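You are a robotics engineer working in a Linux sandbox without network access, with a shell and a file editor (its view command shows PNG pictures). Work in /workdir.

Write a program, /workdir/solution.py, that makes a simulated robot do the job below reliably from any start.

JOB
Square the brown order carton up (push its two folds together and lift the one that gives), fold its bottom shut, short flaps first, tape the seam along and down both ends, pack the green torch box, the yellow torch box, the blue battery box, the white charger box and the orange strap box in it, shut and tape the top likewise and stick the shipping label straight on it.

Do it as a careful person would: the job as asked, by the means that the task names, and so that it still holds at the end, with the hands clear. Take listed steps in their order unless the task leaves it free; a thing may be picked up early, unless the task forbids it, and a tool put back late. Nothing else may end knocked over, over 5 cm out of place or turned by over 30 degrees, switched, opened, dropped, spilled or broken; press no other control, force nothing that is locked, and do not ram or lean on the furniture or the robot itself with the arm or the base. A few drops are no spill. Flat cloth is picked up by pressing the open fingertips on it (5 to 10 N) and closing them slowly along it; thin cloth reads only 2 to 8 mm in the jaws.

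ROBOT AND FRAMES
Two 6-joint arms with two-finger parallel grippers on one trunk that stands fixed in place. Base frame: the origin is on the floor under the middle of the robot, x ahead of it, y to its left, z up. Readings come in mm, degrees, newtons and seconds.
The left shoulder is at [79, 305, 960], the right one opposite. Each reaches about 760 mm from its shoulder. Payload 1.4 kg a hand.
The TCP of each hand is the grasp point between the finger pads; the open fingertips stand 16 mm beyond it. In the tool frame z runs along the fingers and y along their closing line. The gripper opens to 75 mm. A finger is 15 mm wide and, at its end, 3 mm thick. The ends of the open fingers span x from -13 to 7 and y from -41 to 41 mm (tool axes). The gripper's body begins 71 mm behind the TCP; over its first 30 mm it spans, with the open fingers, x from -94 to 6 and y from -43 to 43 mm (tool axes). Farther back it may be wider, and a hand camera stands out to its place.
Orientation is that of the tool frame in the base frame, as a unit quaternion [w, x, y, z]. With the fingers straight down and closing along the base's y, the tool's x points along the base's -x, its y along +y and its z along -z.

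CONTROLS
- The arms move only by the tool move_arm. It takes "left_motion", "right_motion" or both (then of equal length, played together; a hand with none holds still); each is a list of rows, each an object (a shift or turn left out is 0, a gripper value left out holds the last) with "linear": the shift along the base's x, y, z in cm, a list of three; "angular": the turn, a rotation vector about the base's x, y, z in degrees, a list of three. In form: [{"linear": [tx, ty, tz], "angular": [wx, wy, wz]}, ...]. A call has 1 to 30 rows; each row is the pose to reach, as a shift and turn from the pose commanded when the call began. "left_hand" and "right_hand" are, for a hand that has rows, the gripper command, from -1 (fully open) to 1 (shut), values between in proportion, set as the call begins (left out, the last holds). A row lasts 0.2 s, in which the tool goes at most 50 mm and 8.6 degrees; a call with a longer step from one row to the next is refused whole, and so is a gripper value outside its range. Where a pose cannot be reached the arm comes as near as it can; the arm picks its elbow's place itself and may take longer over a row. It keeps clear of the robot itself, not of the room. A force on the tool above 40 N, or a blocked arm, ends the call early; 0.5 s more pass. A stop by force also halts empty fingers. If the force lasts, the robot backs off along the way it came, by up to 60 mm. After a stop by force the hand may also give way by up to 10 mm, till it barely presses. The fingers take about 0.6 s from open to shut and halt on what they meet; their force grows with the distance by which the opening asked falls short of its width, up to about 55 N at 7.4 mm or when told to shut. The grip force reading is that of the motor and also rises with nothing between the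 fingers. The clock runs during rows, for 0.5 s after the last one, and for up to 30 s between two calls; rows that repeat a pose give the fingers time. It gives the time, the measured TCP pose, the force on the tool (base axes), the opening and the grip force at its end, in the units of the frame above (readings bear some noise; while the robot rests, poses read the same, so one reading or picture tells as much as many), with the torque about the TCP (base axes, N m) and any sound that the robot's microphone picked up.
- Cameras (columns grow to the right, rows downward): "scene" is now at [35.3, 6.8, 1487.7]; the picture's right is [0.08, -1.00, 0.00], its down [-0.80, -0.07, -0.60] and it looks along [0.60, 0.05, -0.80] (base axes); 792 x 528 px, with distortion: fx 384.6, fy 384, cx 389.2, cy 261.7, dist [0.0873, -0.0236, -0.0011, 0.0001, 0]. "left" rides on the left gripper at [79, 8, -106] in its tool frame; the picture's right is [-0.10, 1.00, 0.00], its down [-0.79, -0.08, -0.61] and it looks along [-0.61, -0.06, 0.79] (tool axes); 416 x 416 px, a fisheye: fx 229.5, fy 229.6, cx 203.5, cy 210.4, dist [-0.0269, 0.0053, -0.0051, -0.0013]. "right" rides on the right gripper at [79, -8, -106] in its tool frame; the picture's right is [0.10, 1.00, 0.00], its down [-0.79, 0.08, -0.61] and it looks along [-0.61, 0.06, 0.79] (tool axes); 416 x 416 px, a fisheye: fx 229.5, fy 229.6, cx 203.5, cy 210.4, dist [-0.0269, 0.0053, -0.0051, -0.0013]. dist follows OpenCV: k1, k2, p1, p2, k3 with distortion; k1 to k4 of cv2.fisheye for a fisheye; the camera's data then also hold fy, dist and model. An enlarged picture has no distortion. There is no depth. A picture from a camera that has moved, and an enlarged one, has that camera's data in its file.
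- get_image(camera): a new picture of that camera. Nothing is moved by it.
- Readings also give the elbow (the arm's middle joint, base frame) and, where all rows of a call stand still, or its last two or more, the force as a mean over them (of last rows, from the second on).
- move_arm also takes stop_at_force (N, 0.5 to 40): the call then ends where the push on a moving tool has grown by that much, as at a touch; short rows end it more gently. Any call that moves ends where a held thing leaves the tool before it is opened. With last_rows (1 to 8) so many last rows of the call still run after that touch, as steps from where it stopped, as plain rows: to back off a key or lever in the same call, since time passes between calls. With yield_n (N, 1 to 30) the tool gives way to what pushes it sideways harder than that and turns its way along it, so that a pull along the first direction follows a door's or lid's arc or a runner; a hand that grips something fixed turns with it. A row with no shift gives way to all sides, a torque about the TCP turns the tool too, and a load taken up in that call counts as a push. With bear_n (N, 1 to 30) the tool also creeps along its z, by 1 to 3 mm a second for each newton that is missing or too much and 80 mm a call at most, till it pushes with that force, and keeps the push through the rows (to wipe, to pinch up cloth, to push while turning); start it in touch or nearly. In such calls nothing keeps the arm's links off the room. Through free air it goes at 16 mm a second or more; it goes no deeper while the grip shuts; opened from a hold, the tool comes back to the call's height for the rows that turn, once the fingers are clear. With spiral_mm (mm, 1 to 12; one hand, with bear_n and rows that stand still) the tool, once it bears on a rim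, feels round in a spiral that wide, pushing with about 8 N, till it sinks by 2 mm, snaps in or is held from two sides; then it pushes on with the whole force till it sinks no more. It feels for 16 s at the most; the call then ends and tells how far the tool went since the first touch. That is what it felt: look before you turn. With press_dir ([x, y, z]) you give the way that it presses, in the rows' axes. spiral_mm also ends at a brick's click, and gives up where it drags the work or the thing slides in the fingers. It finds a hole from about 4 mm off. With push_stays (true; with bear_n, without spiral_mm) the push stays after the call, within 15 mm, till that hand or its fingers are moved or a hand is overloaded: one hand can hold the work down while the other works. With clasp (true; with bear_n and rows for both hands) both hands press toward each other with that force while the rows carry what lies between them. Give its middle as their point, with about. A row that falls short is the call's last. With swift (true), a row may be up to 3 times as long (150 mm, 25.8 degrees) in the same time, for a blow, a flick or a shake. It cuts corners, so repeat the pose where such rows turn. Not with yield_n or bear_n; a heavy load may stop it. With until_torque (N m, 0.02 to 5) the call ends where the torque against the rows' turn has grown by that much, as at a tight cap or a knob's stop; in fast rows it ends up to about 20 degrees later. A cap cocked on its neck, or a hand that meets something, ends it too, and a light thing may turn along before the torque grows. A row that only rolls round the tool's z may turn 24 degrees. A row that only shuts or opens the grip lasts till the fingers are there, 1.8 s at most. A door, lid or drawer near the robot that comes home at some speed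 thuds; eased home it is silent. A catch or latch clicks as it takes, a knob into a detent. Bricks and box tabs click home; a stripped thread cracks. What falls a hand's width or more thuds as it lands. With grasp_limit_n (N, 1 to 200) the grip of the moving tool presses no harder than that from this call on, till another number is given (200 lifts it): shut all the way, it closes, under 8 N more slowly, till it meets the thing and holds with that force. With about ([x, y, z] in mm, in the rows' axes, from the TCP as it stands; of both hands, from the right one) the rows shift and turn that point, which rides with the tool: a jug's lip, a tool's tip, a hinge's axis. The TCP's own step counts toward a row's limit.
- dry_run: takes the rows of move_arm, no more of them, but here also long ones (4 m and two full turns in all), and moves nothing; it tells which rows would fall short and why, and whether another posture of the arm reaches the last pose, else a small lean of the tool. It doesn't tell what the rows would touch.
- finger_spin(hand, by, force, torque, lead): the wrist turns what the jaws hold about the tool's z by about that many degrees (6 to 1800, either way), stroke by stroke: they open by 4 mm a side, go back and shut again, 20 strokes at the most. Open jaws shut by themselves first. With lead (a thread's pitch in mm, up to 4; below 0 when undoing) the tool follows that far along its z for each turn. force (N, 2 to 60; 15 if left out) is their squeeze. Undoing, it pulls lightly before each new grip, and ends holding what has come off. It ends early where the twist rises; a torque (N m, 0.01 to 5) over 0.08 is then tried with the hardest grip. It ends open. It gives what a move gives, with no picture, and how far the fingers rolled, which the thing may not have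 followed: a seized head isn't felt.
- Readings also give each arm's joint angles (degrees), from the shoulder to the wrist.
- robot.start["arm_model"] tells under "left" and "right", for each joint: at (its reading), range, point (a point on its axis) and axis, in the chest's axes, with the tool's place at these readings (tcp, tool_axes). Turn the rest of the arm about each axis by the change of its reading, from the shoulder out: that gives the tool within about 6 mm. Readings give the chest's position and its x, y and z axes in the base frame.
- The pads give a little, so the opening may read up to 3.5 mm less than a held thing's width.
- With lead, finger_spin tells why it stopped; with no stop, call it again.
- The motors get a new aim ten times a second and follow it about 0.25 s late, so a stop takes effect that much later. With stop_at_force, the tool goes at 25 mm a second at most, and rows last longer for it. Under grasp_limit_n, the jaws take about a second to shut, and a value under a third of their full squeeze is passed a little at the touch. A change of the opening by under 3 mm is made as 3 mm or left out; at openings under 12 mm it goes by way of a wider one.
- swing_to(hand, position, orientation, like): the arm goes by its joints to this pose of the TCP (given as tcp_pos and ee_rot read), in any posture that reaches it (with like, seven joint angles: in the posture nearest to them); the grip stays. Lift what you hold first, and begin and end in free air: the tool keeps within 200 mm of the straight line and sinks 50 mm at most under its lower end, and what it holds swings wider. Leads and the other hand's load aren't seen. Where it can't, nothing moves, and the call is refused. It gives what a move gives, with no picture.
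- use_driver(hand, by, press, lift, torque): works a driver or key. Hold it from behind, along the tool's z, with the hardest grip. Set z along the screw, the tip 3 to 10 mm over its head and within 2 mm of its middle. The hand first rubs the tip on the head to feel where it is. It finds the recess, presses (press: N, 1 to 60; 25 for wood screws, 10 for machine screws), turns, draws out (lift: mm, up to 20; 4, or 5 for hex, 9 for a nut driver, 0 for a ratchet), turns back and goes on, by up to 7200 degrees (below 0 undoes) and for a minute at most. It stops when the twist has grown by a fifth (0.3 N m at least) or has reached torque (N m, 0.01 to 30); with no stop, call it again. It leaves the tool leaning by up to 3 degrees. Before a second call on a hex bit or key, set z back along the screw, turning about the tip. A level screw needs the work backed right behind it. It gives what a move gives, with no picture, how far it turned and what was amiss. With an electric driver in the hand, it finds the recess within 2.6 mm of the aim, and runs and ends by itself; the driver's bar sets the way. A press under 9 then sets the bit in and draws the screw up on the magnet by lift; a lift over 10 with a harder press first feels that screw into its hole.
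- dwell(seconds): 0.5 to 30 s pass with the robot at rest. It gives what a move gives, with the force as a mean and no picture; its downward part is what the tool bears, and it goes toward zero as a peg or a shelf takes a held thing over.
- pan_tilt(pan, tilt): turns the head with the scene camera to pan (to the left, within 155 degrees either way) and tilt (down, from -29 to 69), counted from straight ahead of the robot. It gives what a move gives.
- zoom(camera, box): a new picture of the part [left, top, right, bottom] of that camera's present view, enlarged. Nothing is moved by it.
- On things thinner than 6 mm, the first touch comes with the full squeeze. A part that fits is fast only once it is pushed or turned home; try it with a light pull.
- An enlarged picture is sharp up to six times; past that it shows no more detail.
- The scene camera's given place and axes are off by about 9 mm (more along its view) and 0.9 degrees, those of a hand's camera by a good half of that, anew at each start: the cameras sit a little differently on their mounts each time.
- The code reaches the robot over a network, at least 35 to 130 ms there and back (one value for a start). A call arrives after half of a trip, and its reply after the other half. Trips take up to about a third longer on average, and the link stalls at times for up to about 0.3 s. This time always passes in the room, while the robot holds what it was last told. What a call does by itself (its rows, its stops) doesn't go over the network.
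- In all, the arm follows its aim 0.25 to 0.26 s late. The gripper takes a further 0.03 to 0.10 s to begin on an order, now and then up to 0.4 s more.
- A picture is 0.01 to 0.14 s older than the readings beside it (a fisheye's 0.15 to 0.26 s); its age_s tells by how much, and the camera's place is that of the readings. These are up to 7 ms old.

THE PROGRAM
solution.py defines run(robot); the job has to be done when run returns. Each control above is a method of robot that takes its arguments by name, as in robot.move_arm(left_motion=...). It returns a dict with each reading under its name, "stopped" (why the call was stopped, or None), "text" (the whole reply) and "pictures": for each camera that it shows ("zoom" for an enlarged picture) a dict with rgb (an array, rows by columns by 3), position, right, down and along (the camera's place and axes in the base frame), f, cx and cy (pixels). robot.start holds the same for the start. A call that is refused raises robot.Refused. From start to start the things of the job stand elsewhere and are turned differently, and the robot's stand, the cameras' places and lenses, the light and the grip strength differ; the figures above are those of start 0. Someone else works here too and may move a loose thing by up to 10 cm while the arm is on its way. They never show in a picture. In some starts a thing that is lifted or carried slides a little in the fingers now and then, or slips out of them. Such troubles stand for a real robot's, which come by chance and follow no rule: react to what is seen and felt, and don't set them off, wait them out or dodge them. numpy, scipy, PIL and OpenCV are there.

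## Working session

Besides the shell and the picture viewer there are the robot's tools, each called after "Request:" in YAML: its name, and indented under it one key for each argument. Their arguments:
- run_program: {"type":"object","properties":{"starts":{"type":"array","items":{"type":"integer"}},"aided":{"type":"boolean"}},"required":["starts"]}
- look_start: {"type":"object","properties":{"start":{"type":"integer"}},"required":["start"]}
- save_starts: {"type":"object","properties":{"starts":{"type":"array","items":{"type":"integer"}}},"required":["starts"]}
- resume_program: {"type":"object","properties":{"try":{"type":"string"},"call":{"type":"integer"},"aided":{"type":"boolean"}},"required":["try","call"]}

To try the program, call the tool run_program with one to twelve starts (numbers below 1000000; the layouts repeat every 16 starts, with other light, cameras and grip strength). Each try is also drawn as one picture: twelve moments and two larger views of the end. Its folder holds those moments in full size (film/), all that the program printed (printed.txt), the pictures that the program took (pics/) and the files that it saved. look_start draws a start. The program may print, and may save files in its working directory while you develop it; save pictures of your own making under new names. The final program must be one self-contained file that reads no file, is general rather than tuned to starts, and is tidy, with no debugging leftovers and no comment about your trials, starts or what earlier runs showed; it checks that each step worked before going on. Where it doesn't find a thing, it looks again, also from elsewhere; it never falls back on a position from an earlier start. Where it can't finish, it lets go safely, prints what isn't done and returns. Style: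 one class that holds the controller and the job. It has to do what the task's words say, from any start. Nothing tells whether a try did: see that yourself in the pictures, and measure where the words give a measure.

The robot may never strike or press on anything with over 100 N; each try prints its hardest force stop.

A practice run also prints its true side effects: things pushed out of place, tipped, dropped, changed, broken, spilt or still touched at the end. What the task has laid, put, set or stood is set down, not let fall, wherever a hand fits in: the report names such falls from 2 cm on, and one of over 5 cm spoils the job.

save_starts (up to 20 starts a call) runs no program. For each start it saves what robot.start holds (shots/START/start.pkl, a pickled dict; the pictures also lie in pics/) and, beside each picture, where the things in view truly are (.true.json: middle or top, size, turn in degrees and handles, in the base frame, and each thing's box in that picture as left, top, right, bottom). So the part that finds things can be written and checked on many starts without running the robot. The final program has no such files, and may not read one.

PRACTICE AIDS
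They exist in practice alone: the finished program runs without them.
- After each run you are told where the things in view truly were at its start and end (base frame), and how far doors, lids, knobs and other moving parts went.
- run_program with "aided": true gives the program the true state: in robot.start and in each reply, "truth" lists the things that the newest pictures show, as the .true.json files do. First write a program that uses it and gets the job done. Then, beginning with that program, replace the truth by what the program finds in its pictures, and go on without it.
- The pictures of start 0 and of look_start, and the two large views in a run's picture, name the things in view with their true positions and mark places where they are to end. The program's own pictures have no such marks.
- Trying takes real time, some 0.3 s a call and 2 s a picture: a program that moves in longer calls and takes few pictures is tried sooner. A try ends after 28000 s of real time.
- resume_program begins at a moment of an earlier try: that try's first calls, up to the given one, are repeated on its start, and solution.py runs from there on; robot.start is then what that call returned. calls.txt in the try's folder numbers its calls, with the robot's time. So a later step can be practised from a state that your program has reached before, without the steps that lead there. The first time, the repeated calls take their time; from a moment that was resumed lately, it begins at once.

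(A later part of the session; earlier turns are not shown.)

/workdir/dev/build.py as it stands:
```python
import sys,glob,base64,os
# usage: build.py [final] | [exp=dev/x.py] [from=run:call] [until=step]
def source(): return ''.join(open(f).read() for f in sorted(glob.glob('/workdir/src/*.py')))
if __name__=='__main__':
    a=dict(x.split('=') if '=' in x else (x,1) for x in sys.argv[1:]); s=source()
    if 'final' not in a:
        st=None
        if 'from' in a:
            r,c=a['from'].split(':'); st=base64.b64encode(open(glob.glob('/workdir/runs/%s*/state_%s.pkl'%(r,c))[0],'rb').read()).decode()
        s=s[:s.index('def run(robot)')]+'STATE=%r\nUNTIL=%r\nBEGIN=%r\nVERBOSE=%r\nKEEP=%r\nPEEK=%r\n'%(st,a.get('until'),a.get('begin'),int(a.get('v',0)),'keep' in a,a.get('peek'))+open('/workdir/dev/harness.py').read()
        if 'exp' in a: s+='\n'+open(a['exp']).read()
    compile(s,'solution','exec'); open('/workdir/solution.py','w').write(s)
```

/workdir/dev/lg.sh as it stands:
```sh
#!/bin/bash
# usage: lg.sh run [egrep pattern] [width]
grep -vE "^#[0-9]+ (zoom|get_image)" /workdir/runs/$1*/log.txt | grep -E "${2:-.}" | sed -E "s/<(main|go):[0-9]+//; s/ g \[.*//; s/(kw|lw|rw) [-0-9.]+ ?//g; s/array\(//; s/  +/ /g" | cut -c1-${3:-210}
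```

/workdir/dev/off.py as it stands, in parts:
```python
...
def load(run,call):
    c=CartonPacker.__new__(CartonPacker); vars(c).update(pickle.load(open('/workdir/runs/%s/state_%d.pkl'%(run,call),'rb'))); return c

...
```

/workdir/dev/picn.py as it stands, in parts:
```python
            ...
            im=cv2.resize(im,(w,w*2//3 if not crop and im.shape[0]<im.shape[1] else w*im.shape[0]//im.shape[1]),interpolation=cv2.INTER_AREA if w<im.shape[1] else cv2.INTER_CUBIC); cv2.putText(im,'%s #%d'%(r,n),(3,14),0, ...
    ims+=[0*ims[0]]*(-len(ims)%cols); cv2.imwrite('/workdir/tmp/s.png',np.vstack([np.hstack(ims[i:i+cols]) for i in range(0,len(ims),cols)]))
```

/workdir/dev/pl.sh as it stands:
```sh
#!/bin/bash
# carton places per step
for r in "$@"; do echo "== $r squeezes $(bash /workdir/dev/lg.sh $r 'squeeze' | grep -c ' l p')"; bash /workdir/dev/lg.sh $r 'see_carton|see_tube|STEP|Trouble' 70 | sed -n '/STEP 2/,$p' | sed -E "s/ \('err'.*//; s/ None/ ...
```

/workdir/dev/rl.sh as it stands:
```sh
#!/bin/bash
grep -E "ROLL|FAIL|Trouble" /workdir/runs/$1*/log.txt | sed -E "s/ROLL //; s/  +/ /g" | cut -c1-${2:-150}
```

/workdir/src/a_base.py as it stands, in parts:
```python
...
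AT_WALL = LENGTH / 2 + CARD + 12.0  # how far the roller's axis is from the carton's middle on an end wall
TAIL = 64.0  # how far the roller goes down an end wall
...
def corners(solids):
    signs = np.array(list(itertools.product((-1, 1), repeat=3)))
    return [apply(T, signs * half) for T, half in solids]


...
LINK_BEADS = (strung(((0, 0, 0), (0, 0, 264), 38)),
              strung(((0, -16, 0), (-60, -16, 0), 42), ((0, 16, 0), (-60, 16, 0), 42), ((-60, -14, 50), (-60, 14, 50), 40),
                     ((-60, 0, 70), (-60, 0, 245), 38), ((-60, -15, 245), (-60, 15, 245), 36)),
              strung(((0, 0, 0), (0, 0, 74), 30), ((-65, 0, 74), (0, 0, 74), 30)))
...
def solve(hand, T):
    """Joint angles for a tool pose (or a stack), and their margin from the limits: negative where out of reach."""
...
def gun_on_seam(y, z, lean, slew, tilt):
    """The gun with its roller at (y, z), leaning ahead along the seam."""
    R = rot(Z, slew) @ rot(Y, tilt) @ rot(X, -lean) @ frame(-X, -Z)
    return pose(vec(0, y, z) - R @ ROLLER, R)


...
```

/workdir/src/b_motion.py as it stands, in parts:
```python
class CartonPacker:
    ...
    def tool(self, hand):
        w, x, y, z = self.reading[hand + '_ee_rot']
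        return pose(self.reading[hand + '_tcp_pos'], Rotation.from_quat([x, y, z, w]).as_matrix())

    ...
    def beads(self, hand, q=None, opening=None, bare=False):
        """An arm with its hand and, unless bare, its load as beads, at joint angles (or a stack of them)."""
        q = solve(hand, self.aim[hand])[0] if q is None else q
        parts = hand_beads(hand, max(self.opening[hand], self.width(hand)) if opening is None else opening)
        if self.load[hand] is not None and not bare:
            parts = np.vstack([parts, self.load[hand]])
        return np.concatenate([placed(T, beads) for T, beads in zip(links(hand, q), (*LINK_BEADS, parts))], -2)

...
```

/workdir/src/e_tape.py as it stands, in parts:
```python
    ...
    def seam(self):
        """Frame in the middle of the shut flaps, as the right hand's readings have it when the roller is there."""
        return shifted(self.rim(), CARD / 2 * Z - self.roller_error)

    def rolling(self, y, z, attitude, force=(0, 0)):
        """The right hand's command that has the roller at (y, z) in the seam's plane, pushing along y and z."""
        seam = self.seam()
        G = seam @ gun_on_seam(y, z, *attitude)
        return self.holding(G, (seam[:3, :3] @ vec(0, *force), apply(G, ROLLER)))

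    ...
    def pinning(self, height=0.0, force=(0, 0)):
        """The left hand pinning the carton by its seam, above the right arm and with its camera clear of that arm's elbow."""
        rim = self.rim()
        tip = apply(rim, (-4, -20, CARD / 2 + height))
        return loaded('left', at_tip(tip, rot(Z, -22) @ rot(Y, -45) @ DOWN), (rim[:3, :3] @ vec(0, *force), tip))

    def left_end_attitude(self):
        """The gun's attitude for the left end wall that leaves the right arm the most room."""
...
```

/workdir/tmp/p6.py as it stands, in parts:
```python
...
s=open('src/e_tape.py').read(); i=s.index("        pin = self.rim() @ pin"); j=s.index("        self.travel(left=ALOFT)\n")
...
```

```bash
cd /workdir && cat src/e_tape.py
```

```text
    # ------------------------------------------------------------ the tape gun

    def holding(self, G, *pushes):
        """The right hand's command that has the gun at G, bearing its weight and pushing as given."""
        return loaded('right', G @ self.gun_grip, (GUN_WEIGHT * Z, apply(G, GUN_CENTROID)), *pushes)

    def held_gun(self):
        return self.tool('right') @ inverse(self.gun_grip)

    def take_gun(self, slant=None):
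        grip = handle_grip(slant)
        for _ in range(4):
            self.see_gun()
            G = self.poses['gun']
            self.travel(right=shifted(G @ grip, 85 * Z), grip={'right': 60})
            self.see_gun()
            if rows_between(G, self.poses['gun'], 9, 5) > 1:
                continue
            if self.descend('right', G @ grip, 40 * Z) < 9:
                self.grip('right', 0, rest=5)
                if 17 < self.width('right') < 29:
                    self.gun_grip, self.roller_error = inverse(G) @ self.tool('right'), np.zeros(3)
                    self.load['right'] = placed(inverse(self.gun_grip), GUN_BEADS)
                    del self.solids['gun']
                    self.go(right=self.holding(shifted(G, 70 * Z)), step=15)
                    return
            self.grip('right', 60)
            self.go(right=shifted(G @ grip, 85 * Z))
            self.park('right')
        raise RuntimeError('the tape gun could not be taken')

    def lay_gun(self, G):
        self.travel(right=self.holding(shifted(G, 60 * Z)), step=28)
        self.go(right=[self.holding(shifted(G, 12 * Z)), shifted(G @ self.gun_grip, -2 * Z)], step=10, rest=3)
        self.load['right'] = None
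        self.grip('right', 60)
        self.set_gun(G)
        self.go(right=shifted(self.aim['right'], 85 * Z))

    def ready_place(self):
        """Where the gun lies crosswise on its board, so that the hand can take it either way round."""
        def merit(G):
            raised = shifted(G, 70 * Z)
            holds = [handle_grip(slant) for slant in (None, HIGH_SLANT, LOW_SLANT)]
            grips = [shifted(G @ hold, height * Z) for hold in holds for height in (0, 85)]
            grips += [loaded('right', raised @ hold, (GUN_WEIGHT * Z, raised[:3, 3])) for hold in holds]
            q, margin = solve('right', np.array(grips))
            hand, gun = self.beads('right', q, 60)[:, UPPER_BEADS:], placed(G, GUN_BEADS)
            return min(margin.min(), *(gap_to_solids(beads, self.solids['feeder'], floor=0).min() for beads in (hand, gun)))

        places = [self.poses['tools board'] @ level(x, y, yaw, GUN_HEIGHT - TABLE)
                  for y, yaw, x in itertools.product((-60, -45, -30, -75), (-90, -100, -80, -110, -70), (-85, -100, -70))]
        return max(places, key=lambda G: min(merit(G), 22))

    def lay_gun_ready(self):
        place = self.ready_place()
        self.take_gun()
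        self.poses.setdefault('gun home', self.poses['gun'])
        self.lay_gun(place)
        self.park('right')
        self.see_gun()

    def put_gun_back(self):
        for _ in range(3):
            self.take_gun()
            self.lay_gun(self.poses['gun home'])
            self.park('right')
            self.see_gun()
            if rows_between(self.poses['gun'], self.poses['gun home'], 25, 12) < 1:
                return
        raise RuntimeError('the tape gun is not back in its place')

    # ------------------------------------------------------------ taping

    def seam(self):
        """Frame in the middle of the shut flaps, as the right hand's readings have it when the roller is there."""
        return shifted(self.rim(), CARD / 2 * Z - self.roller_error)

    def rolling(self, y, z, attitude, force=(0, 0)):
        """The right hand's command that has the roller at (y, z) in the seam's plane, pushing along y and z."""
        seam = self.seam()
        G = seam @ gun_on_seam(y, z, *attitude)
        return self.holding(G, (seam[:3, :3] @ vec(0, *force), apply(G, ROLLER)))

    def roll(self, *stages, step=8):
        """Take the gun through stages, each as rolling takes it. Returns where the roller got to, and whether tape came off the roll."""
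        self.sounds = []
        self.go(right=[self.rolling(*stage) for stage in stages], step=step, turn=4, rest=2)
        return apply(inverse(self.seam()) @ self.held_gun(), ROLLER), 'rip' in self.sounds

    def sight_gun(self, on_top=False):
        """Look where the roller truly is and whether the gun has turned in the jaws. On the carton, the roller's height is known."""
        def seen_at(*error):
            return pose(roller + error[:3], from_rotvec(error[3:]) @ G[:3, :3]) @ pose(-ROLLER)

        def model(*error):
            return gun_layers(seen_at(*error), from_behind=G[1, 0] < -0.6)

        def turned(angle):
            error = (tcp - roller) - rot(G[:3, 1], angle) @ (tcp - roller)
            return vec(*error[:2], self.rim()[2, 3] + CARD / 2 + 12 - roller[2] if on_top else -7, *(angle * G[:3, 1]))

        G, tcp = self.held_gun(), self.tool('right')[:3, 3]
        roller = apply(G, ROLLER)
        view = self.close_up(apply(G, (10, -15, 0)), 170, bare=True)
        tape, red, dark = (likeness(view, colour) for colour in ('tape', 'red', 'dark'))
        both = np.maximum(tape, red)
        scores = [score * (120 / view['f']) ** 2 for score in (both.clip(-1, 0), both.clip(0), (red.clip(0) - tape.clip(0)) / 2, dark)]
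        error = max((fitted(view, scores, model, turned(angle), (8, 8, 0.01 if on_top else 2, 1.5, 1.5, 1.5)) for angle in (0, -9, 9)),
                    key=lambda error: covered(view, scores, model(*error)) - 0.02 * error[3:] @ error[3:])
        if agreement(view, [both], model(*error)) < 0.3:
            raise RuntimeError('the tape gun is not where the hand should hold it')
        if abs(error[3:] @ G[:3, 1]) > 5:
            self.gun_grip[:3, :3] = rot(Y, -error[3:] @ G[:3, 1]) @ self.gun_grip[:3, :3]
        self.roller_error = roller + error[:3] - apply(self.held_gun(), ROLLER)

    def pinning(self, height=0.0, force=(0, 0)):
        """The left hand pinning the carton by its seam, above the right arm and with its camera clear of that arm's elbow."""
        rim = self.rim()
        tip = apply(rim, (-4, -20, CARD / 2 + height))
        return loaded('left', at_tip(tip, rot(Z, -22) @ rot(Y, -45) @ DOWN), (rim[:3, :3] @ vec(0, *force), tip))

    def left_end_attitude(self):
        """The gun's attitude for the left end wall that leaves the right arm the most room."""
        seam, obstacles = self.seam(), self.obstacles('carton')
        left = self.beads('left', solve('left', self.pinning(0, (3, -9)))[0], 0)
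        stages = ((110, 12, (0, -6)), (147, 0, (0, 0)), (AT_WALL, -TAIL, (-7, 0)), (AT_WALL + 6, -TAIL, (0, 0)))

        def merit(attitude):
            margins = solve('right', np.array([self.rolling(y, z, attitude, force) for y, z, force in stages]))[1]
            q, _ = solve('right', np.array([seam @ gun_on_seam(y, z, *attitude) @ self.gun_grip for y, z, _ in stages]))
            right = self.beads('right', q, bare=True)
            rooms = (gap_to_beads(right, left) - 12, 4 * margins, 2 * gap_to_solids(right[:, UPPER_BEADS:], obstacles),
                     3 * gap_to_solids(right[:, UPPER_BEADS:], [solid(seam, (0, 0, -100), (WIDTH, LENGTH, 200))]))
            change = (attitude - (58, 10, -3)) / vec(4, 5, 3)
            return -((40 - np.min(rooms, 1)).clip(0) ** 2).sum() - 12 * change @ change

        return max(np.array(list(itertools.product((53, 56, 59, 62), (8, 11, 14, 17, 20), (-4, -2, 0, 2))), float), key=merit)

    def tape_right_end(self):
        """Press the tape's end on the right wall and roll up over the edge."""
        upright, low = ((-10, 0, tilt + (0 if self.lower == OPEN else 4)) for tilt in (0, 5))
        for aside in (0, 0, 10, -10):
            self.travel(right=self.rolling(-AT_WALL - 50, -50, low), step=28)
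            self.see_carton()
            self.sight_gun()
            self.roller_error[0] += aside
            (_, y, _), _ = self.roll((-AT_WALL, -TAIL, low), (-AT_WALL, -TAIL, low, (6.5, 0)))
            self.roller_error[1] -= np.clip(y + AT_WALL - 5, -12, 15)
            if self.roll((-AT_WALL, -23, upright, (6, 0)), (-AT_WALL, -8, upright, (4.5, 0)))[1]:
                break
            self.roll((-AT_WALL, -8, upright), (-AT_WALL - 40, -8, upright), step=20)
        else:
            raise RuntimeError('the tape does not stick')
        for lift in (0, 1, 2, 3):
            (_, y, z), _ = self.roll((-AT_WALL, 2, upright, (3, lift)), (-138, 8, upright, (2.3, lift)), (-132, 12, upright, (1.8, lift - 0.7)))
            if y > -129 and z > 5:
                self.roll((-122, 12, upright, (1.5, -3)), (-108, 12, (-8, 0, 0), (1.5, -5)), (-90, 12, (-5, 0, 0), (1.5, -6)))
                return
        raise RuntimeError('the roller does not come over the edge')

    def tape_along(self, start, end):
        """Roll from one stage on the seam to another, and once more if no tape comes off."""
        for _ in range(3):
            self.sight_gun(on_top=True)
            if self.roll((*start, (0, -6)), (*end, (1, -6.5)))[1]:
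                return
            self.roll(end, (end[0], 45, end[2]), (start[0] - 15, 45, start[2]), (start[0] - 15, *start[1:]), (start[0] - 15, *start[1:], (0, -6)), step=14)
        raise RuntimeError('the tape does not stick')

    def tape_left_end(self, attitude):
        """Roll over the left edge and down the wall. Returns whether tape came off there."""
        for further in (0, 6, 12):
            (_, _, z), _ = self.roll(*((y + further, z, attitude, force) for y, z, force in (
                (128, 12, (1, -3.5)), (136, 10, (1, -2.5)), (141, 0, (0.5, -1.5)), (141, -10, (-0.5, -0.5)))))
            if z < -2:
                break
        else:
            raise RuntimeError('the roller does not come over the edge')
        for force in (7, 8.5, 10):
            self.roll((AT_WALL, -16, attitude, (-force, 0)))
            _, stuck = self.roll((AT_WALL, -TAIL, attitude, (-force, -1.5)))
            self.roll((AT_WALL + 3, -TAIL + 8, attitude))
            if stuck:
                return True
            self.roll((AT_WALL + 3, -16, attitude))
        return False

    def hold_flaps(self):
        self.reach_for(lambda: {'left': shifted(self.on_near_flap(self.rim(), 90), 50 * Z)}, self.see_carton, grip={'left': ASTRIDE_SEAM})
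        self.go(left=[self.on_near_flap(self.rim(), 90), self.on_near_flap(self.rim(), 90, 8, beyond=8)], step=12, rest=2)
        self.holding_flaps = True

    def tape_shows(self):
        """Whether tape is seen on the seam from end to end."""
        view = self.close_up(self.rim()[:3, 3], 170)
        return (self.top_values(view, likeness(view, 'tape'), np.linspace(-6, 6, 5), np.arange(-116, 117, 2)).mean(1) > 0).all()

    def tape_seam(self):
        """Up the right end, along the seam and down the left end. The left hand holds the flaps until the tape does."""
        if not self.holding_flaps:
            self.hold_flaps()
        self.take_gun(HIGH_SLANT if self.lower == OPEN else LOW_SLANT)
        self.tape_right_end()
        self.tape_along((-85, 12, (-5, 0, 0)), (22, 12, (0, 0, 0)))

        T = self.tool('left')
        self.holding_flaps = False
        self.go(left=[T, shifted(T, (0, 10, 25)), shifted(T, (0, 60, 55))], step=14, grip={'left': ASTRIDE_SEAM + 6})
        self.travel(left=ALOFT, grip={'left': 0})
        self.see_carton()
        attitude = self.left_end_attitude()
        self.roll((50, 12, attitude, (0, -5.5)))
        self.tape_along((55, 12, attitude), (110, 12, attitude))
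        self.see_carton()
        self.travel(left=self.pinning(30))
        self.go(left=[self.pinning(), self.pinning(0, (0, -8)), self.pinning(0, (3, -9))], step=8, rest=2)
        stuck = self.tape_left_end(attitude)
        self.go(left=[self.pinning(), self.pinning(30)], step=12, grip={'left': 6})
        self.travel(left=ALOFT)
        self.roll((AT_WALL + 12, -20, attitude), (AT_WALL + 12, 30, attitude), (100, 55, 0.6 * attitude), (0, 40, 0.1 * attitude), step=20)
        self.lay_gun(self.poses['gun'])
        self.park()
        self.see_carton()
        if not (stuck and self.tape_shows()):
            raise RuntimeError('the tape has a gap')
```

```bash
cd /workdir && for r in 136_start18 136_start24; do echo == $r; bash dev/rl.sh $r 170; done; bash dev/pl.sh 136_start31 136_start24 136_start18 136_start16
```

```text
== 136_start18
#146 sight [ 1.3 -10.8 -7.8] ('centre err', array([-6.4, -7.3, 5.3]), 58.0, 62, 94, 96)
#147 (-140.5, -64.0) (6.5, 0) -> [ 2.3 -131.3 -56.5] []
#148 (-140.5, -8) (4.5, 0) -> [ -1.1 -136.8 -8.9] ['rip']
#149 (-132, 12) (1.8, -0.7) -> [ 3.1 -126.2 19.9] []
#150 (-90, 12) (1.5, -6) -> [ -0.2 -79.7 16.8] ['rip', 'rip']
#151 sight [ 9.9 -12.9 -12.6] ('centre err', array([ 1.9, -7.3, -4.1]), 85.0, 89, 90, 91)
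#152 (22, 12) (1, -6.5) -> [-3.1 21.8 9.6] ['rip', 'rip', 'rip']
#156 (50, 12) (0, -5.5) -> [-3.9 47.6 -1.8] ['rip']
#157 sight [ 17.2 -13.2 1.2] ('centre err', array([ 5.8, -12.7, 8.6]), -66.0, -66, 92, 93)
#158 (110, 12) (1, -6.5) -> [ -0.2 114.8 11.8] ['rip', 'rip']
#162 (141, -10) (-0.5, -0.5) -> [ 9.9 115. 11.8] []
#163 (147, -10) (-0.5, -0.5) -> [ 9.9 115. 11.8] []
#164 (153, -10) (-0.5, -0.5) -> [ 9.9 115. 11.8] []
#164 Trouble ('the roller does not come over the edge') tape_left_end:1593<tape_seam:1632
== 136_start24
#166 sight [-3.9 6.9 -3.7] ('centre err', array([-5.1, 5.2, 1.6]), 119.0, 113, 83, 86)
#167 (-140.5, -64.0) (6.5, 0) -> [ 1. -135.7 -59.9] []
#168 (-140.5, -8) (4.5, 0) -> [ 1.6 -112.2 9.3] ['rip', 'rip']
#169 (-132, 12) (1.8, -0.7) -> [ -2.2 -119.7 12.9] []
#170 (-90, 12) (1.5, -6) -> [ -2.4 -83.2 6.9] ['rip']
#171 sight [-1.1 3.2 1.4] ('centre err', array([-3.9, 3.6, 3.1]), 109.0, 98, 87, 89)
#172 (22, 12) (1, -6.5) -> [ 0.8 24.2 12. ] ['rip', 'rip', 'rip', 'rip']
#176 (50, 12) (0, -5.5) -> [ 6.4 53.3 27.3] []
#177 sight [ 13.5 6.1 -13.9] ('centre err', array([ 5.8, 3. , -4.4]), -74.0, -75, 96, 96)
#178 (110, 12) (1, -6.5) -> [ 1.5 114.3 13.2] ['rip', 'rip']
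#182 (141, -10) (-0.5, -0.5) -> [ 10.2 133.5 9.9] []
#183 (147, -10) (-0.5, -0.5) -> [ 8.5 139. 6. ] []
#184 (153, -10) (-0.5, -0.5) -> [ 6.2 142.6 -2.9] []
#185 (140.5, -16) (-7, 0) -> [ 4.5 130.8 -20.4] []
#186 (140.5, -64.0) (-7, -1.5) -> [ 2. 131.4 -73.9] []
#187 (143.5, -56.0) () -> [ 3.8 136.1 -68.8] []
#188 (143.5, -16) () -> [ 4.8 135.4 -28.9] []
#189 (140.5, -16) (-8.5, 0) -> [ -0.5 115. -24.4] []
#190 (140.5, -64.0) (-8.5, -1.5) -> [ -1.1 115.4 -74.7] []
#191 (143.5, -56.0) () -> [ 4. 126.7 -65. ] []
#192 (143.5, -16) () -> [ 4.2 127. -27.2] []
#193 (140.5, -16) (-10, 0) -> [ 1.3 113.7 -23.2] []
#194 (140.5, -64.0) (-10, -1.5) -> [ -1.6 114.4 -74.5] []
#195 (143.5, -56.0) () -> [ 2.9 125.2 -65. ] []
#196 (143.5, -16) () -> [ 3.4 126.6 -26.7] []
#199 (0, 40) () -> [ 3.6 -10.2 44.6] ['snap']
#207 Trouble ('the tape has a gap') tape_seam:1640
#226 sight [-2.2 9. -1.4] ('centre err', array([-3.4, 5.6, 1.1]), 117.0, 114, 83, 86)
#227 (-140.5, -64.0) (6.5, 0) -> [ 2.5 -134.3 -57.1] []
#228 (-140.5, -8) (4.5, 0) -> [ 2.1 -136.4 -5.4] ['rip']
#229 (-132, 12) (1.8, -0.7) -> [ -3.7 -120.3 10.3] []
#230 (-90, 12) (1.5, -6) -> [ -2.7 -83.7 7.2] ['rip']
#231 sight [-5.1 8.2 3.4] ('centre err', array([-8. , 7.5, 3.9]), 107.0, 96, 88, 90)
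#232 (22, 12) (1, -6.5) -> [-0.1 25.4 12.1] ['rip', 'rip', 'rip', 'rip']
#236 (50, 12) (0, -5.5) -> [ 6.9 53.5 29.6] []
#237 sight [ 12.4 9. -14.1] ('centre err', array([ 4.5, 3.8, -5.1]), -75.0, -76, 96, 96)
#238 (110, 12) (1, -6.5) -> [ 1.7 115.8 12.9] ['rip', 'rip']
#242 (141, -10) (-0.5, -0.5) -> [ 13.2 119.6 13.2] []
#243 (147, -10) (-0.5, -0.5) -> [ 13.2 119.7 13.2] []
#244 (153, -10) (-0.5, -0.5) -> [ 13.1 119.7 13.2] []
#244 Trouble ('the roller does not come over the edge') tape_left_end:1593<tape_seam:1632
== 136_start31 squeezes 9

#70 S 2 [325 87 -7. ] 2.0 [326 87 -6.7] 2.0 [327 68 -7.9] 33.8 [415 -63 2.5] 74.2 #98 Trouble ('the carton is not square') square_up:1179 
#103 S 2 [414 -63 2.5] 74.7 [417 -20 3.5] 95.5 
#112 S 3 [417 -20 3.5] 95.3 [420 88 -0.2] 94.6 [396 1 -2.6] 94.3 
#129 S 4 [396 1 -2.5] 94.2 [416 0 1.7] 87.1 [416 0 1.6] 87.0 [414 18 -3.4] 90.2 [413 18 -3.4] 90.2 [413 15 -3.1] 87.8 [414 15 -3.1] 87.8 [414 15 -3. ] 87.7 [410 12 -4.8] 87.9 [409 12 -6.2] 88.7 [407 11 -6.7] 89.0 [407 13 -6.9] 89.9 [426 8 -5.2] 89.9 [422 11 -7.2] 89.9 [422 10 -7.4] 89.9 [422 10 -7.3] 89.9 [422 10 -7.5] 89.9 [423 10 -7.1] 89.9 [425 9 -7.6] 89.9 [425 9 -7.1] 89.9 [425 9 -7.2] 89.9 [424 10 -7.1] 90.0 
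#194 S 5 [424 10 -7.2] 90.0 [416 9 -6.3] 90.0 [419 11 -7.4] 90.0 
== 136_start24 squeezes 9

#49 S 2 [413 141 -5.2] 2.0 [412 139 -5.1] 2.0 [415 116 -5.4] 34.2 [414 68 1.5] 94.8 
#76 S 3 [413 68 1.4] 94.6 [422 116 0.2] 88.6 [422 116 0.3] 88.5 [385 -5 3.9] 80.5 
#93 S 4 [384 -4 3.9] 80.2 [415 -2 2.2] 82.5 [416 -5 2.5] 80.9 [412 -4 3.4] 83.4 [412 -2 3.5] 84.5 [412 -7 3.5] 85.2 [411 -7 3.4] 85.2 [410 -7 2.6] 85.9 [407 -7 1. ] 87.5 [403 -7 -0.9] 89.2 [426 -10 2.7] 89.2 [415 -12 -0.7] 89.2 [414 -13 -0.8] 89.2 [416 -13 -0.2] 89.2 [418 -13 -0.1] 89.2 [422 -13 -0.2] 89.2 [421 -13 -0.1] 89.2 [422 -12 -0.9] 89.2 [421 -10 -0.1] 90.0 
#155 S 5 [420 -10 0. ] 90.0 [421 -10 0.1] 90.0 [405 -9 2.6] 90.0 [416 -31 1.4] 90.0 #207 Trouble ('the tape has a gap') tape_seam:1640 
#212 S 5 [416 -31 1.3] 90.0 [417 -31 2. ] 90.0 [405 -30 4.2] 90.0 #244 Trouble ('the roller does not come over the edge') tape_left_end: 
== 136_start18 squeezes 5

#49 S 2 [467 143 9.8] 2.0 [467 142 9.8] 2.0 [466 116 10.6] 35.1 [418 52 3.7] 92.7 
#71 S 3 [417 52 3.7] 92.7 [394 49 2.3] 88.0 
#80 S 4 [394 48 2.1] 87.9 [415 44 6.1] 89.1 [416 43 5.8] 88.9 [420 48 4. ] 90.6 [420 48 3.9] 91.3 [421 48 4. ] 89.8 [440 44 6.3] 89.8 [435 41 4.1] 89.8 [431 41 3.1] 89.8 [431 41 3.2] 89.8 [431 41 3.1] 89.8 [431 41 3.2] 89.8 [434 41 3. ] 89.8 [436 43 3. ] 89.8 [435 43 3.1] 89.8 [434 45 3. ] 90.0 
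#135 S 5 [434 45 3.2] 90.0 [424 45 3.2] 90.0 #164 Trouble ('the roller does not come over the edge') tape_left_end: 
== 136_start16 squeezes 5

#49 S 2 [499 39 -9.9] 2.0 [499 38 -9.9] 2.0 [505 14 -9.3] 34.6 [417 -24 2.8] 94.7 
#72 S 3 [417 -24 2.9] 94.4 [384 -3 4.6] 84.6 
#81 S 4 [384 -3 5.3] 84.5 [418 -4 2. ] 89.7 [419 -5 2.4] 88.7 [419 -2 2.3] 88.9 [419 -1 2.3] 89.8 [419 -1 1.9] 88.6 [419 -1 0.9] 89.7 [438 -5 4.4] 89.7 [426 -3 1.7] 89.7 [426 -6 1.3] 89.7 [426 -6 1.4] 89.7 [426 -5 1.4] 89.7 [426 -5 1.3] 89.7 [427 -4 1.8] 89.7 [431 -4 0.3] 89.7 [432 -4 0.3] 89.7 [431 -5 0.3] 89.7 [431 -2 0.7] 90.0 
#138 S 5 [430 -1 1.3] 90.0 [432 -1 2.5] 90.0 [422 -1 1.6] 90.0 [425 -1 2.5] 90.0 
```

```bash
cd /workdir && cat dev/off.py dev/layouts.py; sed -n 1,60p tmp/t5.py; grep -E "^#(159|160|161|162|163) " runs/136_start18/log.txt | cut -c1-420; ls runs/136_start18/film
```

```text
# offline: state + picture of a call
import sys,glob,pickle,json,re,os
sys.path.insert(0,'/workdir/dev')
from build import source
exec(source())
np.set_printoptions(precision=2,suppress=True,linewidth=200)
from picn import pics_of
def load(run,call):
    c=CartonPacker.__new__(CartonPacker); vars(c).update(pickle.load(open('/workdir/runs/%s/state_%d.pkl'%(run,call),'rb'))); return c

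def view_of(run,call,c):
    f=pics_of(run)[call]; j=json.load(open(f[:-3]+'json')); v={k:np.array(x) if isinstance(x,list) else x for k,x in j.items()}
    v['rgb']=cv2.imread(f)[...,::-1].copy(); return remounted(v,c.mount)
import time
class Fake:
    """ideal arms: they reach every row"""
    class Refused(Exception): pass
    def __init__(s):
        s.T={h:forward(h,PARKED) for h in HANDS}; s.w={h:0. for h in HANDS}; s.hook=None; s.clock=0.; s.start=s.reply()
    def reply(s):
        r=dict(stopped=None,text='',clock=s.clock)
        for h in HANDS:
            x,y,z,w=Rotation.from_matrix(s.T[h][:3,:3]).as_quat(); r.update({h+'_tcp_pos':s.T[h][:3,3].copy(),h+'_ee_rot':[w,x,y,z],h+'_grip_width':s.w[h],h+'_joint angles':[0]*7,h+'_ft_force':[0,0,0]})
        return r
    def move_arm(s,**k):
        A=dict(s.T); hands=[h for h in HANDS if h+'_motion' in k]
        for h in hands:
            if h+'_hand' in k: s.w[h]=(1-k[h+'_hand'])*37.5
        for i in range(len(k[hands[0]+'_motion'])):
            for h in hands:
                row=k[h+'_motion'][i]; s.T[h]=pose(A[h][:3,3]+10*np.array(row['linear']),from_rotvec(row['angular'])@A[h][:3,:3])
            s.clock+=.2
            if s.hook: s.hook(hands)
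        s.clock+=.5; return s.reply()
    def __getattr__(s,n): return lambda **k:s.reply()
"""true layouts from shots -> a packer with ideal arms and no vision"""
exec(open('/workdir/dev/off.py').read())
def truth_of(s):
    t=[]
    for cam in ('scene','left','right'):
        u=json.load(open('/workdir/shots/%d/pics/000_%s.true.json'%(s,cam))); t+=u if isinstance(u,list) else u['things']
    return {x['name']:x for x in t}
LAY=[(515,127,-10),(390,179,7),(449,233,10),(529,130,0),(508,77,4),(439,130,19),(402,84,13),(435,132,9),(418,232,-5),(398,126,3),(502,228,12),(515,173,-1),(413,76,-11),(493,126,-5),(378,103,1),(336,176,-8)]
CARDS=json.load(open('/workdir/dev/cards.json')) if os.path.exists('/workdir/dev/cards.json') else {}
class Ideal(CartonPacker):
    def __init__(c,s):
        super().__init__(Fake()); c.robot.hook=c.check; c.opening={h:0 for h in HANDS}; T=truth_of(s); c.worst={}; c.skip=()
        l=T['shipping label']; L=c.poses['label']=level(*l['centre'][:2],wrap(l['yaw']+90,180),823); c.set_gun(L@pose((-67,155.5,-46))); c.poses['gun home']=c.poses['gun']
        c.solids['feeder']=[solid(L,(26,0,-38),(114,116,76)),solid(L,(0,0,0),(*LABEL_SIZE,2))]
        for k in GOODS:
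            t=[x for n,x in T.items() if n.startswith(k)][0]; c.poses[k]=level(*t['centre'][:2],t['yaw'],t['centre'][2]); c.solids[k]=[solid(c.poses[k],(0,0,0),GOODS[k])]
        g,y=c.poses['green'][:3,3],c.poses['yellow'][:3,3]; p=g+120*unit(y-g)
        c.poses['order board']=level(*p[:2],heading(c.poses['green'])); c.poses['tools board']=L@pose((-65,70,-83))
        for n,size in (('order board',(210,320,8)),('tools board',(340,270,8))): c.solids[n]=[solid(c.poses[n],(0,0,4),size)]
        c.solids['card']=[sign_solid(level(*CARDS.get(str(s),(LAY[s][0]+250,80,0))))]
        x,y,w=LAY[s]; c.set_carton((*apply(level(x,y,w),(0,-90,0))[:2],w)); c.head=dict(position=vec(35,0,1488))
    def check(c,hands):
        f=sys._getframe(3)
        while f.f_code.co_name in('call','send','play','go','go_both','grip','squeeze','roll','_roll'): f=f.f_back
        w=c.worst.setdefault('%s:%d'%(f.f_code.co_name,(f.f_back if f.f_code.co_name=='travel' else f).f_lineno),{})
        def low(k,v):
            if v<w.get(k,1e9): w[k]=v
        B={}
        for h in HANDS:
            q,m=solve(h,c.robot.T[h]); B[h]=c.beads(h,q,c.opening[h])
            if h in hands:
                low('ik',m)
                for n,sol in c.solids.items():
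                    if n not in c.skip and (n!='carton' or f.f_code.co_name=='travel'): low(n,gap_to_solids(B[h][UPPER_BEADS:]+(0,0,1000,0),[(shifted(T,1000*Z),s) for T,s in sol]))
        low('arms',gap_to_beads(B['left'],B['right'])-20)
    def report(c,limit=12):
        out='; '.join('%s: %s'%(n,' '.join('%s=%.0f'%kv for kv in w.items() if kv[1]<(5 if kv[0]=='ik' else limit))) for n,w in c.worst.items() if any(v<(5 if k=='ik' else limit) for k,v in w.items())); c.worst={}; return out
for _n in dir(CartonPacker):
    if _n.startswith('see_'): setattr(Ideal,_n,lambda *a,**k:None)
Ideal.box_has_moved=lambda *a:False
def attempt(c,f,*a,**k):
    try: f(*a,**k)
    except RuntimeError as e:
        import traceback; c.worst['ERR %s %s'%(e,[(x.name,x.lineno) for x in traceback.extract_tb(e.__traceback__)[1:]])]={'ik':-99}
_w=CartonPacker.width
Ideal.width=lambda c,h:max(_w(c,h),getattr(c,'fakew',{}).get(h,0))
def gun_step(c,f,*a,**k):
    c.fakew={'right':23}; attempt(c,f,*a,**k); c.fakew={}
Ideal.sight_gun=lambda *a,**k:None
Ideal.tape_shows=lambda *a:True
def _roll(c,*st,**k):
    CartonPacker.roll(c,*st,**k); y,z=st[-1][:2]; return vec(0,y+5*(y<0),z),True
Ideal.roll=_roll
Ideal.fold_far_flap=lambda c:(c.go(right=[shifted(c.tool('right'),8*Z),*[shifted(c.on_far_flap(c.rim(),-20),c.rim()[:3,:3]@s) for s in ((-96,-165,0),(0,-110,0),(0,0,0))]]),c.fold_long_flap('right',0))
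exec(open('dev/layouts.py').read())
_p=CartonPacker.left_end_attitude
def pf(c):
    t=time.time(); a=_p(c); c.info=(a,"%.1fs"%(time.time()-t)); return a
CartonPacker.left_end_attitude=pf
def one(s):
    out=[]
    for lower in (OPEN,SHUT):
        c=Ideal(s); c.set_gun(c.ready_place()); c.lying=False; c.shear=90.; c.lower=lower; c.set_carton(c.work_place()); c.info=()
        if lower==SHUT:
            for k in GOODS: del c.solids[k]
        attempt(c,c.fold_flaps); r=c.report(); c.skip=('gun','tools board'); gun_step(c,c.tape_seam)
        out.append(' '.join(map(str,(s,c.place,*c.info,r,'|',c.report(10)))))
    return '\n'.join(out)
from multiprocessing import Pool
for o in Pool(2).imap(one,[int(a) for a in sys.argv[1:]] or range(16)): print(o,flush=True)
#159 zoom close_up:866<locate:919 (([333.0, 39.0, 879.0], -87.0, 90), 'kbf 90.1 kw 89.1 fbf 90.3 lbf 90 ltf -0.1 lw 90.9 rbf 90')
#159 see_carton [424.4  45.2   3.2] 90.0 ('err', array([ 0. ,  1.4, -0.8]), 0.2, 0)
#160 travel:819<tape_seam:1630 l p [411.1  30.7 970.4] lag [-2.1 -0.6 -3. ] F [-0.2 -0.6  0.9] w 0.0 q [ 41   9 106  21 103  14]
#161 ! tape_seam:1631<succeeds:1964 ['left hand out of reach, approached as far as the arm can: row 11 (row 11: the arm would meet the other arm; short by 7.0 mm and 1.0 degrees)']
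#161 tape_seam:1631<succeeds:1964 l p [412.9  27.9 944.1] lag [-43.5  49.7 -63.4] F [-0.7  1.5  6.6] w 0.0 q [ 41  10 111  14 104  14]
#162 ! roll:1502<_roll:2089 ['right hand out of reach, approached as far as the arm can: row 1 (row 1: the arm would meet the other arm; short by 8.0 mm and 0.0 degrees)']
#162 roll:1502<_roll:2089 r p [ 354.6  294.  1082.7] lag [-9.3 22.7  8.9] F [ 0.  -1.8  2.2] w 21.7 q [ 77  57  53 -30 140 -60]
#162 ROLL (141, -10) (-0.5, -0.5) -> [  9.9 115.   11.8] []
#163 ! roll:1502<_roll:2089 ['right hand out of reach, approached as far as the arm can: row 1 (row 1: the arm would meet the other arm; short by 8.0 mm and 4.0 degrees)']
#163 roll:1502<_roll:2089 r p [ 354.6  294.  1082.7] lag [-9.7 28.4  9.2] F [-0.1 -2.9  2.5] w 21.7 q [ 77  57  53 -30 140 -60]
#163 ROLL (147, -10) (-0.5, -0.5) -> [  9.9 115.   11.8] []
00_0s.png
01_13s.png
02_24s.png
03_28s.png
04_54s.png
05_81s.png
06_123s.png
07_162s.png
08_204s.png
09_259s.png
10_349s.png
11_389s.png
```

```bash
cd /workdir && cat dev/harness.py 2>/dev/null | head -120 || ls dev; cat dev/build.py
```

```text
import pickle, base64, time, traceback, sys
np.set_printoptions(precision=1, suppress=True, linewidth=220)
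class Dev(CartonPacker):
    def __init__(s, robot):
        super().__init__(robot); s.calls=0; s.truth={}; s.done=0; s.log=open('log.txt','w')
        if STATE: vars(s).update(pickle.loads(base64.b64decode(STATE)))
        else: s.note(robot.start)
        if isinstance(s.tint,dict): s.tint=s.tint['scene']; s.fresh=True
    def say(s,*a,loud=False):
        print('#%d'%s.calls,*a,file=s.log,flush=True)
        if loud or VERBOSE: print('#%d'%s.calls,*a)
    def save(s):
        d={k:v for k,v in vars(s).items() if k not in('robot','log') and not callable(v)}; d['reading']={k:v for k,v in s.reading.items() if k not in('pictures','truth','arm_model','text')}
        pickle.dump(d,open('state_%d.pkl'%s.calls,'wb'))
    def note(s,r):
        for t in r.get('truth') or []: s.truth[t['name'].replace('brown order ','')]=dict(t,call=s.calls)
    def where(s):
        f=sys._getframe(2); names=[]
        while f:
            if f.f_code.co_name not in('call','send','play','go','flaps','go_both','wrapped','work','run','<module>','<lambda>') and f.f_globals is globals(): names.append('%s:%d'%(f.f_code.co_name,f.f_lineno))
            f=f.f_back
        return '<'.join(names[:2])
    def call(s,control,**k):
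        s.save(); s.calls+=1; r=super().call(control,**k); s.note(r)
        extra=[l for l in r['text'].split('\n') if not l.startswith(('clock','left_','right_','chest','head','stops so far','left joints','right joints')) and control=='move_arm']
        if extra: s.say('!',s.where(),extra,loud='heard' not in extra[0])
        if control in('zoom','get_image'): print('#%d'%s.calls,control,s.where(),s.brief(),file=s.log,flush=True)
        return r
    def brief(s):
        t={n:v for n,v in s.truth.items() if v['call']==s.calls}; c=t.get('carton')
        return (c and (c['centre'],c['yaw'],c['tilt'])), ' '.join('%s %g'%(''.join(w[0] if w!='back' else 'k' for w in n.split()[1:]),v['now']) for n,v in sorted(t.items()) if 'now' in v)
    def play(s,rows,grip=None,**k):
        w=s.where(); super().play(rows,grip,**k)
        for h in rows: print('#%d'%s.calls,w,h[0],'p',s.tool(h)[:3,3],'lag',s.lag(h),'F',np.array(s.reading[h+'_ft_force']),'w',s.width(h),'q',solve(h,s.tool(h))[0].round().astype(int),file=s.log,flush=True)
        if any(w.startswith(k+':') or k=='fold_long_flap' and k in w for k in (PEEK or '').split(',') if k): s.peek(w)
    def peek(s,tag):
        # practice only: one more picture, to log the truth
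        if not PEEK: return
        P=s.body()[:3,3]+Z*60; s.close_up(P,330); t=s.truth; g=t.get('red tape gun'); o=[]
        if s.load['right'] is not None and g and g['call']==s.calls and s.gun_grip is not None:
            G=s.tool('right')@inverse(s.gun_grip); o=['gun err',G[:3,3]-g['centre'],'roller',apply(inverse(s.rim()),apply(G,ROLLER)),g['yaw'],g['tilt']]
        s.say('peek',tag,s.brief(),*o,s.sounds.count('rip'),s.box_truth())
    def box_truth(s):
        b=s.true_body(); o=[]
        for k in GOODS:
            t=[v for n,v in s.truth.items() if n.startswith(k) and 'size' in v]
            if t and t[0]['call']==s.calls:
                p=np.array(t[0]['centre'])
                if s.load['left'] is not None and np.linalg.norm(p-s.tool('left')[:3,3])<70: o.append('%s HELD %s'%(k[0],apply(inverse(s.tool('left')),p)))
                if b and np.abs(p-b[0])[:2].max()<125: o.append('%s %s y%d t%d'%(k[0],p-b[0]*(1,1,0),wrap(t[0]['yaw']-b[1]-90,180),t[0]['tilt']))
        return ' '.join(o)
    def true_body(s):
        t=s.truth; w=[t.get('carton %s wall'%n) for n in('left','right')]
        if all(w) and all(x['call']==s.calls for x in w):
            d=np.subtract(w[0]['centre'],w[1]['centre']); return np.mean([x['centre'] for x in w],0),np.degrees(np.arctan2(-d[0],d[1])),w[0]['now']
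        c=t.get('carton')
        if c and c['call']==s.calls and not s.lying and s.shear>88:
            yaw=wrap(c['yaw']+90,180); u=rot(Z,yaw)@X; p=np.array(c['centre']); return p-u*91.5*np.sign(u@(p-s.body()[:3,3])),yaw,0
    def compare(s,name,args):
        key={'see_gun':('gun','red tape gun'),'see_label':('label','shipping label'),'see_box':(args and args[0],)*2}.get(name)
        if key:
            t=[v for n,v in s.truth.items() if n.startswith(key[1]) and 'size' in v]; P=s.poses[key[0]]
            if t: s.say(name,key[0],P[:3,3],'err',P[:3,3]-t[0]['centre'],'%.1f'%wrap(heading(P)-t[0]['yaw'],90),loud=t[0]['call']==s.calls and np.linalg.norm(P[:3,3]-t[0]['centre'])>5)
        elif name in('see_carton','see_tube'):
            b=s.true_body(); s.say(name,s.place,'%.1f'%s.shear,b and ('err',s.body()[:3,3]-b[0],round(float(wrap(s.place[2]-b[1],180)),1),b[2]))
        elif name=='see_boards':
            t=s.truth.get('order board'); P=s.poses['order board']; B=s.poses['tools board']
            s.say('order',t and (P[:2,3]-t['centre'][:2],round(wrap(heading(P)-t['yaw'],180),1)),'tools',B[:2,3],round(heading(B),1),'label in board',apply(inverse(B),s.poses['label'][:3,3]),'card','card' in s.solids and s.solids['card'][0][0][:3,3])
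    def steps(s):
        all_=super().steps()
        def wrap_step(i,name,step):
            def go():
                s.done=i; s.say('STEP',i,name,'t=%.0f'%s.reading['clock'])
                try: step()
                except RuntimeError as e: s.say('Trouble',repr(e)[12:],'<'.join('%s:%d'%(f.name,f.lineno) for f in traceback.extract_tb(e.__traceback__)[:0:-1] if f.name not in('play','go','wrapped','go_both','<lambda>')),loud=True); raise
                s.done=i+1; s.save()
            return name,go
        first=int(BEGIN) if BEGIN else s.done
        return [wrap_step(i,*x) for i,x in enumerate(all_) if first<=i<(int(UNTIL) if UNTIL else 99)]
def _moved(s,k,v):
    r=CartonPacker.box_has_moved(s,k,v); s.say('moved?',k,r,loud=r); return r
Dev.box_has_moved=_moved
def _hook(name):
    def wrapped(s,*a,**k):
        r=getattr(CartonPacker,name)(s,*a,**k); s.compare(name,a); return r
    setattr(Dev,name,wrapped)
for _n in dir(CartonPacker):
    if _n.startswith('see_'): _hook(_n)
def main(c): c.work()
def run(robot):
    c=Dev(robot)
    try:
        if vars(c).pop('fresh',0): c.overview()
        main(c)
    except Exception as e: c.say('FAILED',repr(e),'<'.join('%s:%d'%(f.name,f.lineno) for f in traceback.extract_tb(e.__traceback__)[:-7:-1]),loud=True)
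    c.save(); c.say('END step %d t=%.0f cpu=%.0f'%(c.done,c.reading['clock'],time.process_time()),loud=True)
    if not KEEP: robot.get_image(camera='scene'); robot.pan_tilt(pan=150,tilt=-29)
def _label(s,L,profile):
    r=CartonPacker.label_at(s,L,profile); t=s.truth.get('shipping label'); b=s.true_body()
    s.say('label_at',r[0][:3,3],'%.1f fit %.2f'%(heading(r[0]),r[1]),t and t['call']==s.calls and (t['centre'],t['yaw'],t['tilt']),b and (b[0],round(float(b[1]),1))); return r
Dev.label_at=_label
def _roll(s,*a,**k):
    r=CartonPacker.roll(s,*a,**k); s.say('ROLL',a[-1][:2],a[-1][3:] and a[-1][3],'->',r[0],[x for x in s.sounds if x]); return r
Dev.roll=_roll
def _sight(s,*a,**k):
    CartonPacker.sight_gun(s,*a,**k); g=s.truth.get('red tape gun'); G=shifted(s.held_gun(),s.roller_error)
    s.say('ROLL sight',s.roller_error,g and g['call']==s.calls and ('centre err',G[:3,3]-g['centre'],g['yaw'],round(heading(G)),g['tilt'],round(float(np.degrees(np.arccos(G[2,2]))))))
Dev.sight_gun=_sight
def ends(c):
    """practice only: both hand cameras look at the end walls"""
    W=c.body(); goals={}
    for h,sd in SIDE.items():
        best=None
        for az,el,dist in itertools.product((20,35,50),(25,40),(230,270)):
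            d=rot(Z,c.place[2]+sd*az)@vec(0,sd*np.cos(np.radians(el)),np.sin(np.radians(el))); wall=W[:3,3]+sd*125*rot(Z,c.place[2])@Y; eye=wall+dist*d
            for roll in range(0,360,30):
                R=frame(-d,rot(d,roll)@Z)@frame(vec(-0.45,0,0.89),X).T; T=pose(eye-R@vec(79,0,-106),R); r=min(c.room(h,T[None],c.obstacles(),0)[0],30)-0.2*az
                if best is None or r>best[0]: best=(r,T)
        goals[h]=best[1]
    for h in HANDS:
import sys,glob,base64,os
# usage: build.py [final] | [exp=dev/x.py] [from=run:call] [until=step]
def source(): return ''.join(open(f).read() for f in sorted(glob.glob('/workdir/src/*.py')))
if __name__=='__main__':
    a=dict(x.split('=') if '=' in x else (x,1) for x in sys.argv[1:]); s=source()
    if 'final' not in a:
        st=None
        if 'from' in a:
            r,c=a['from'].split(':'); st=base64.b64encode(open(glob.glob('/workdir/runs/%s*/state_%s.pkl'%(r,c))[0],'rb').read()).decode()
        s=s[:s.index('def run(robot)')]+'STATE=%r\nUNTIL=%r\nBEGIN=%r\nVERBOSE=%r\nKEEP=%r\nPEEK=%r\n'%(st,a.get('until'),a.get('begin'),int(a.get('v',0)),'keep' in a,a.get('peek'))+open('/workdir/dev/harness.py').read()
        if 'exp' in a: s+='\n'+open(a['exp']).read()
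    compile(s,'solution','exec'); open('/workdir/solution.py','w').write(s)
```

```bash
cd /workdir && cat > tmp/a1.py <<'EOF'
exec(open('dev/off.py').read())
import matplotlib; matplotlib.use('Agg')
import matplotlib.pyplot as plt
c=load('136_start18',161)
print(c.place,c.roller_error,c.aim['right'][:3,3],c.tool('right')[:3,3],c.aim['left'][:3,3],c.tool('left')[:3,3])
att=c.left_end_attitude(); print(att)
def show(ax,B,col,i,j):
    for b in B: ax.add_patch(plt.Circle((b[i],b[j]),b[3],color=col,alpha=.15))
def closest(A,B):
    d=np.linalg.norm(A[:,None,:3]-B[None,:,:3],axis=-1)-A[:,None,3]-B[None,:,3]; i,j=np.unravel_index(d.argmin(),d.shape); return round(d.min(),1),i,j,A[i],B[j]
print([len(x) for x in LINK_BEADS])
Lc=c.beads('left',solve('left',c.pinning(0,(3,-9)))[0],0); La=c.beads('left',solve('left',c.pinning(0))[0],0)
for st in ((110,12,(1,-6.5)),(128,12,(1,-3.5)),(141,0,(.5,-1.5)),(141,-10,(-.5,-.5)),(AT_WALL,-16,(-7,0)),(AT_WALL,-TAIL,(-7,-1.5)),(AT_WALL+3,-16,(0,0))):
    Rc=c.beads('right',solve('right',c.rolling(st[0],st[1],att,st[2]))[0],bare=True)
    Ra=c.beads('right',solve('right',c.seam()@gun_on_seam(st[0],st[1],*att)@c.gun_grip)[0],bare=True)
    print(st,'cmd',closest(Rc,Lc),'act',closest(Ra,La)[:3])
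fig,axs=plt.subplots(1,3,figsize=(18,6.5))
Rc=c.beads('right',solve('right',c.rolling(128,12,att,(1,-3.5)))[0])
for ax,(i,j) in zip(axs,((0,1),(1,2),(0,2))):
    show(ax,Rc,'r',i,j); show(ax,Lc,'b',i,j); show(ax,La,'g',i,j)
    for P in corners(c.solids['carton']):
        h=cv2.convexHull(P[:,[i,j]].astype(np.float32))[:,0]; ax.fill(h[:,0],h[:,1],color='brown',alpha=.2)
    ax.set_aspect('equal'); ax.autoscale(); ax.set_xlabel('xyz'[i]); ax.set_ylabel('xyz'[j])
plt.tight_layout(); plt.savefig('tmp/s.png',dpi=80)
EOF
python3 tmp/a1.py
```

```text
Traceback (most recent call last):
  File "/workdir/tmp/a1.py", line 2, in <module>
    import matplotlib; matplotlib.use('Agg')
    ^^^^^^^^^^^^^^^^^
ModuleNotFoundError: No module named 'matplotlib'
```

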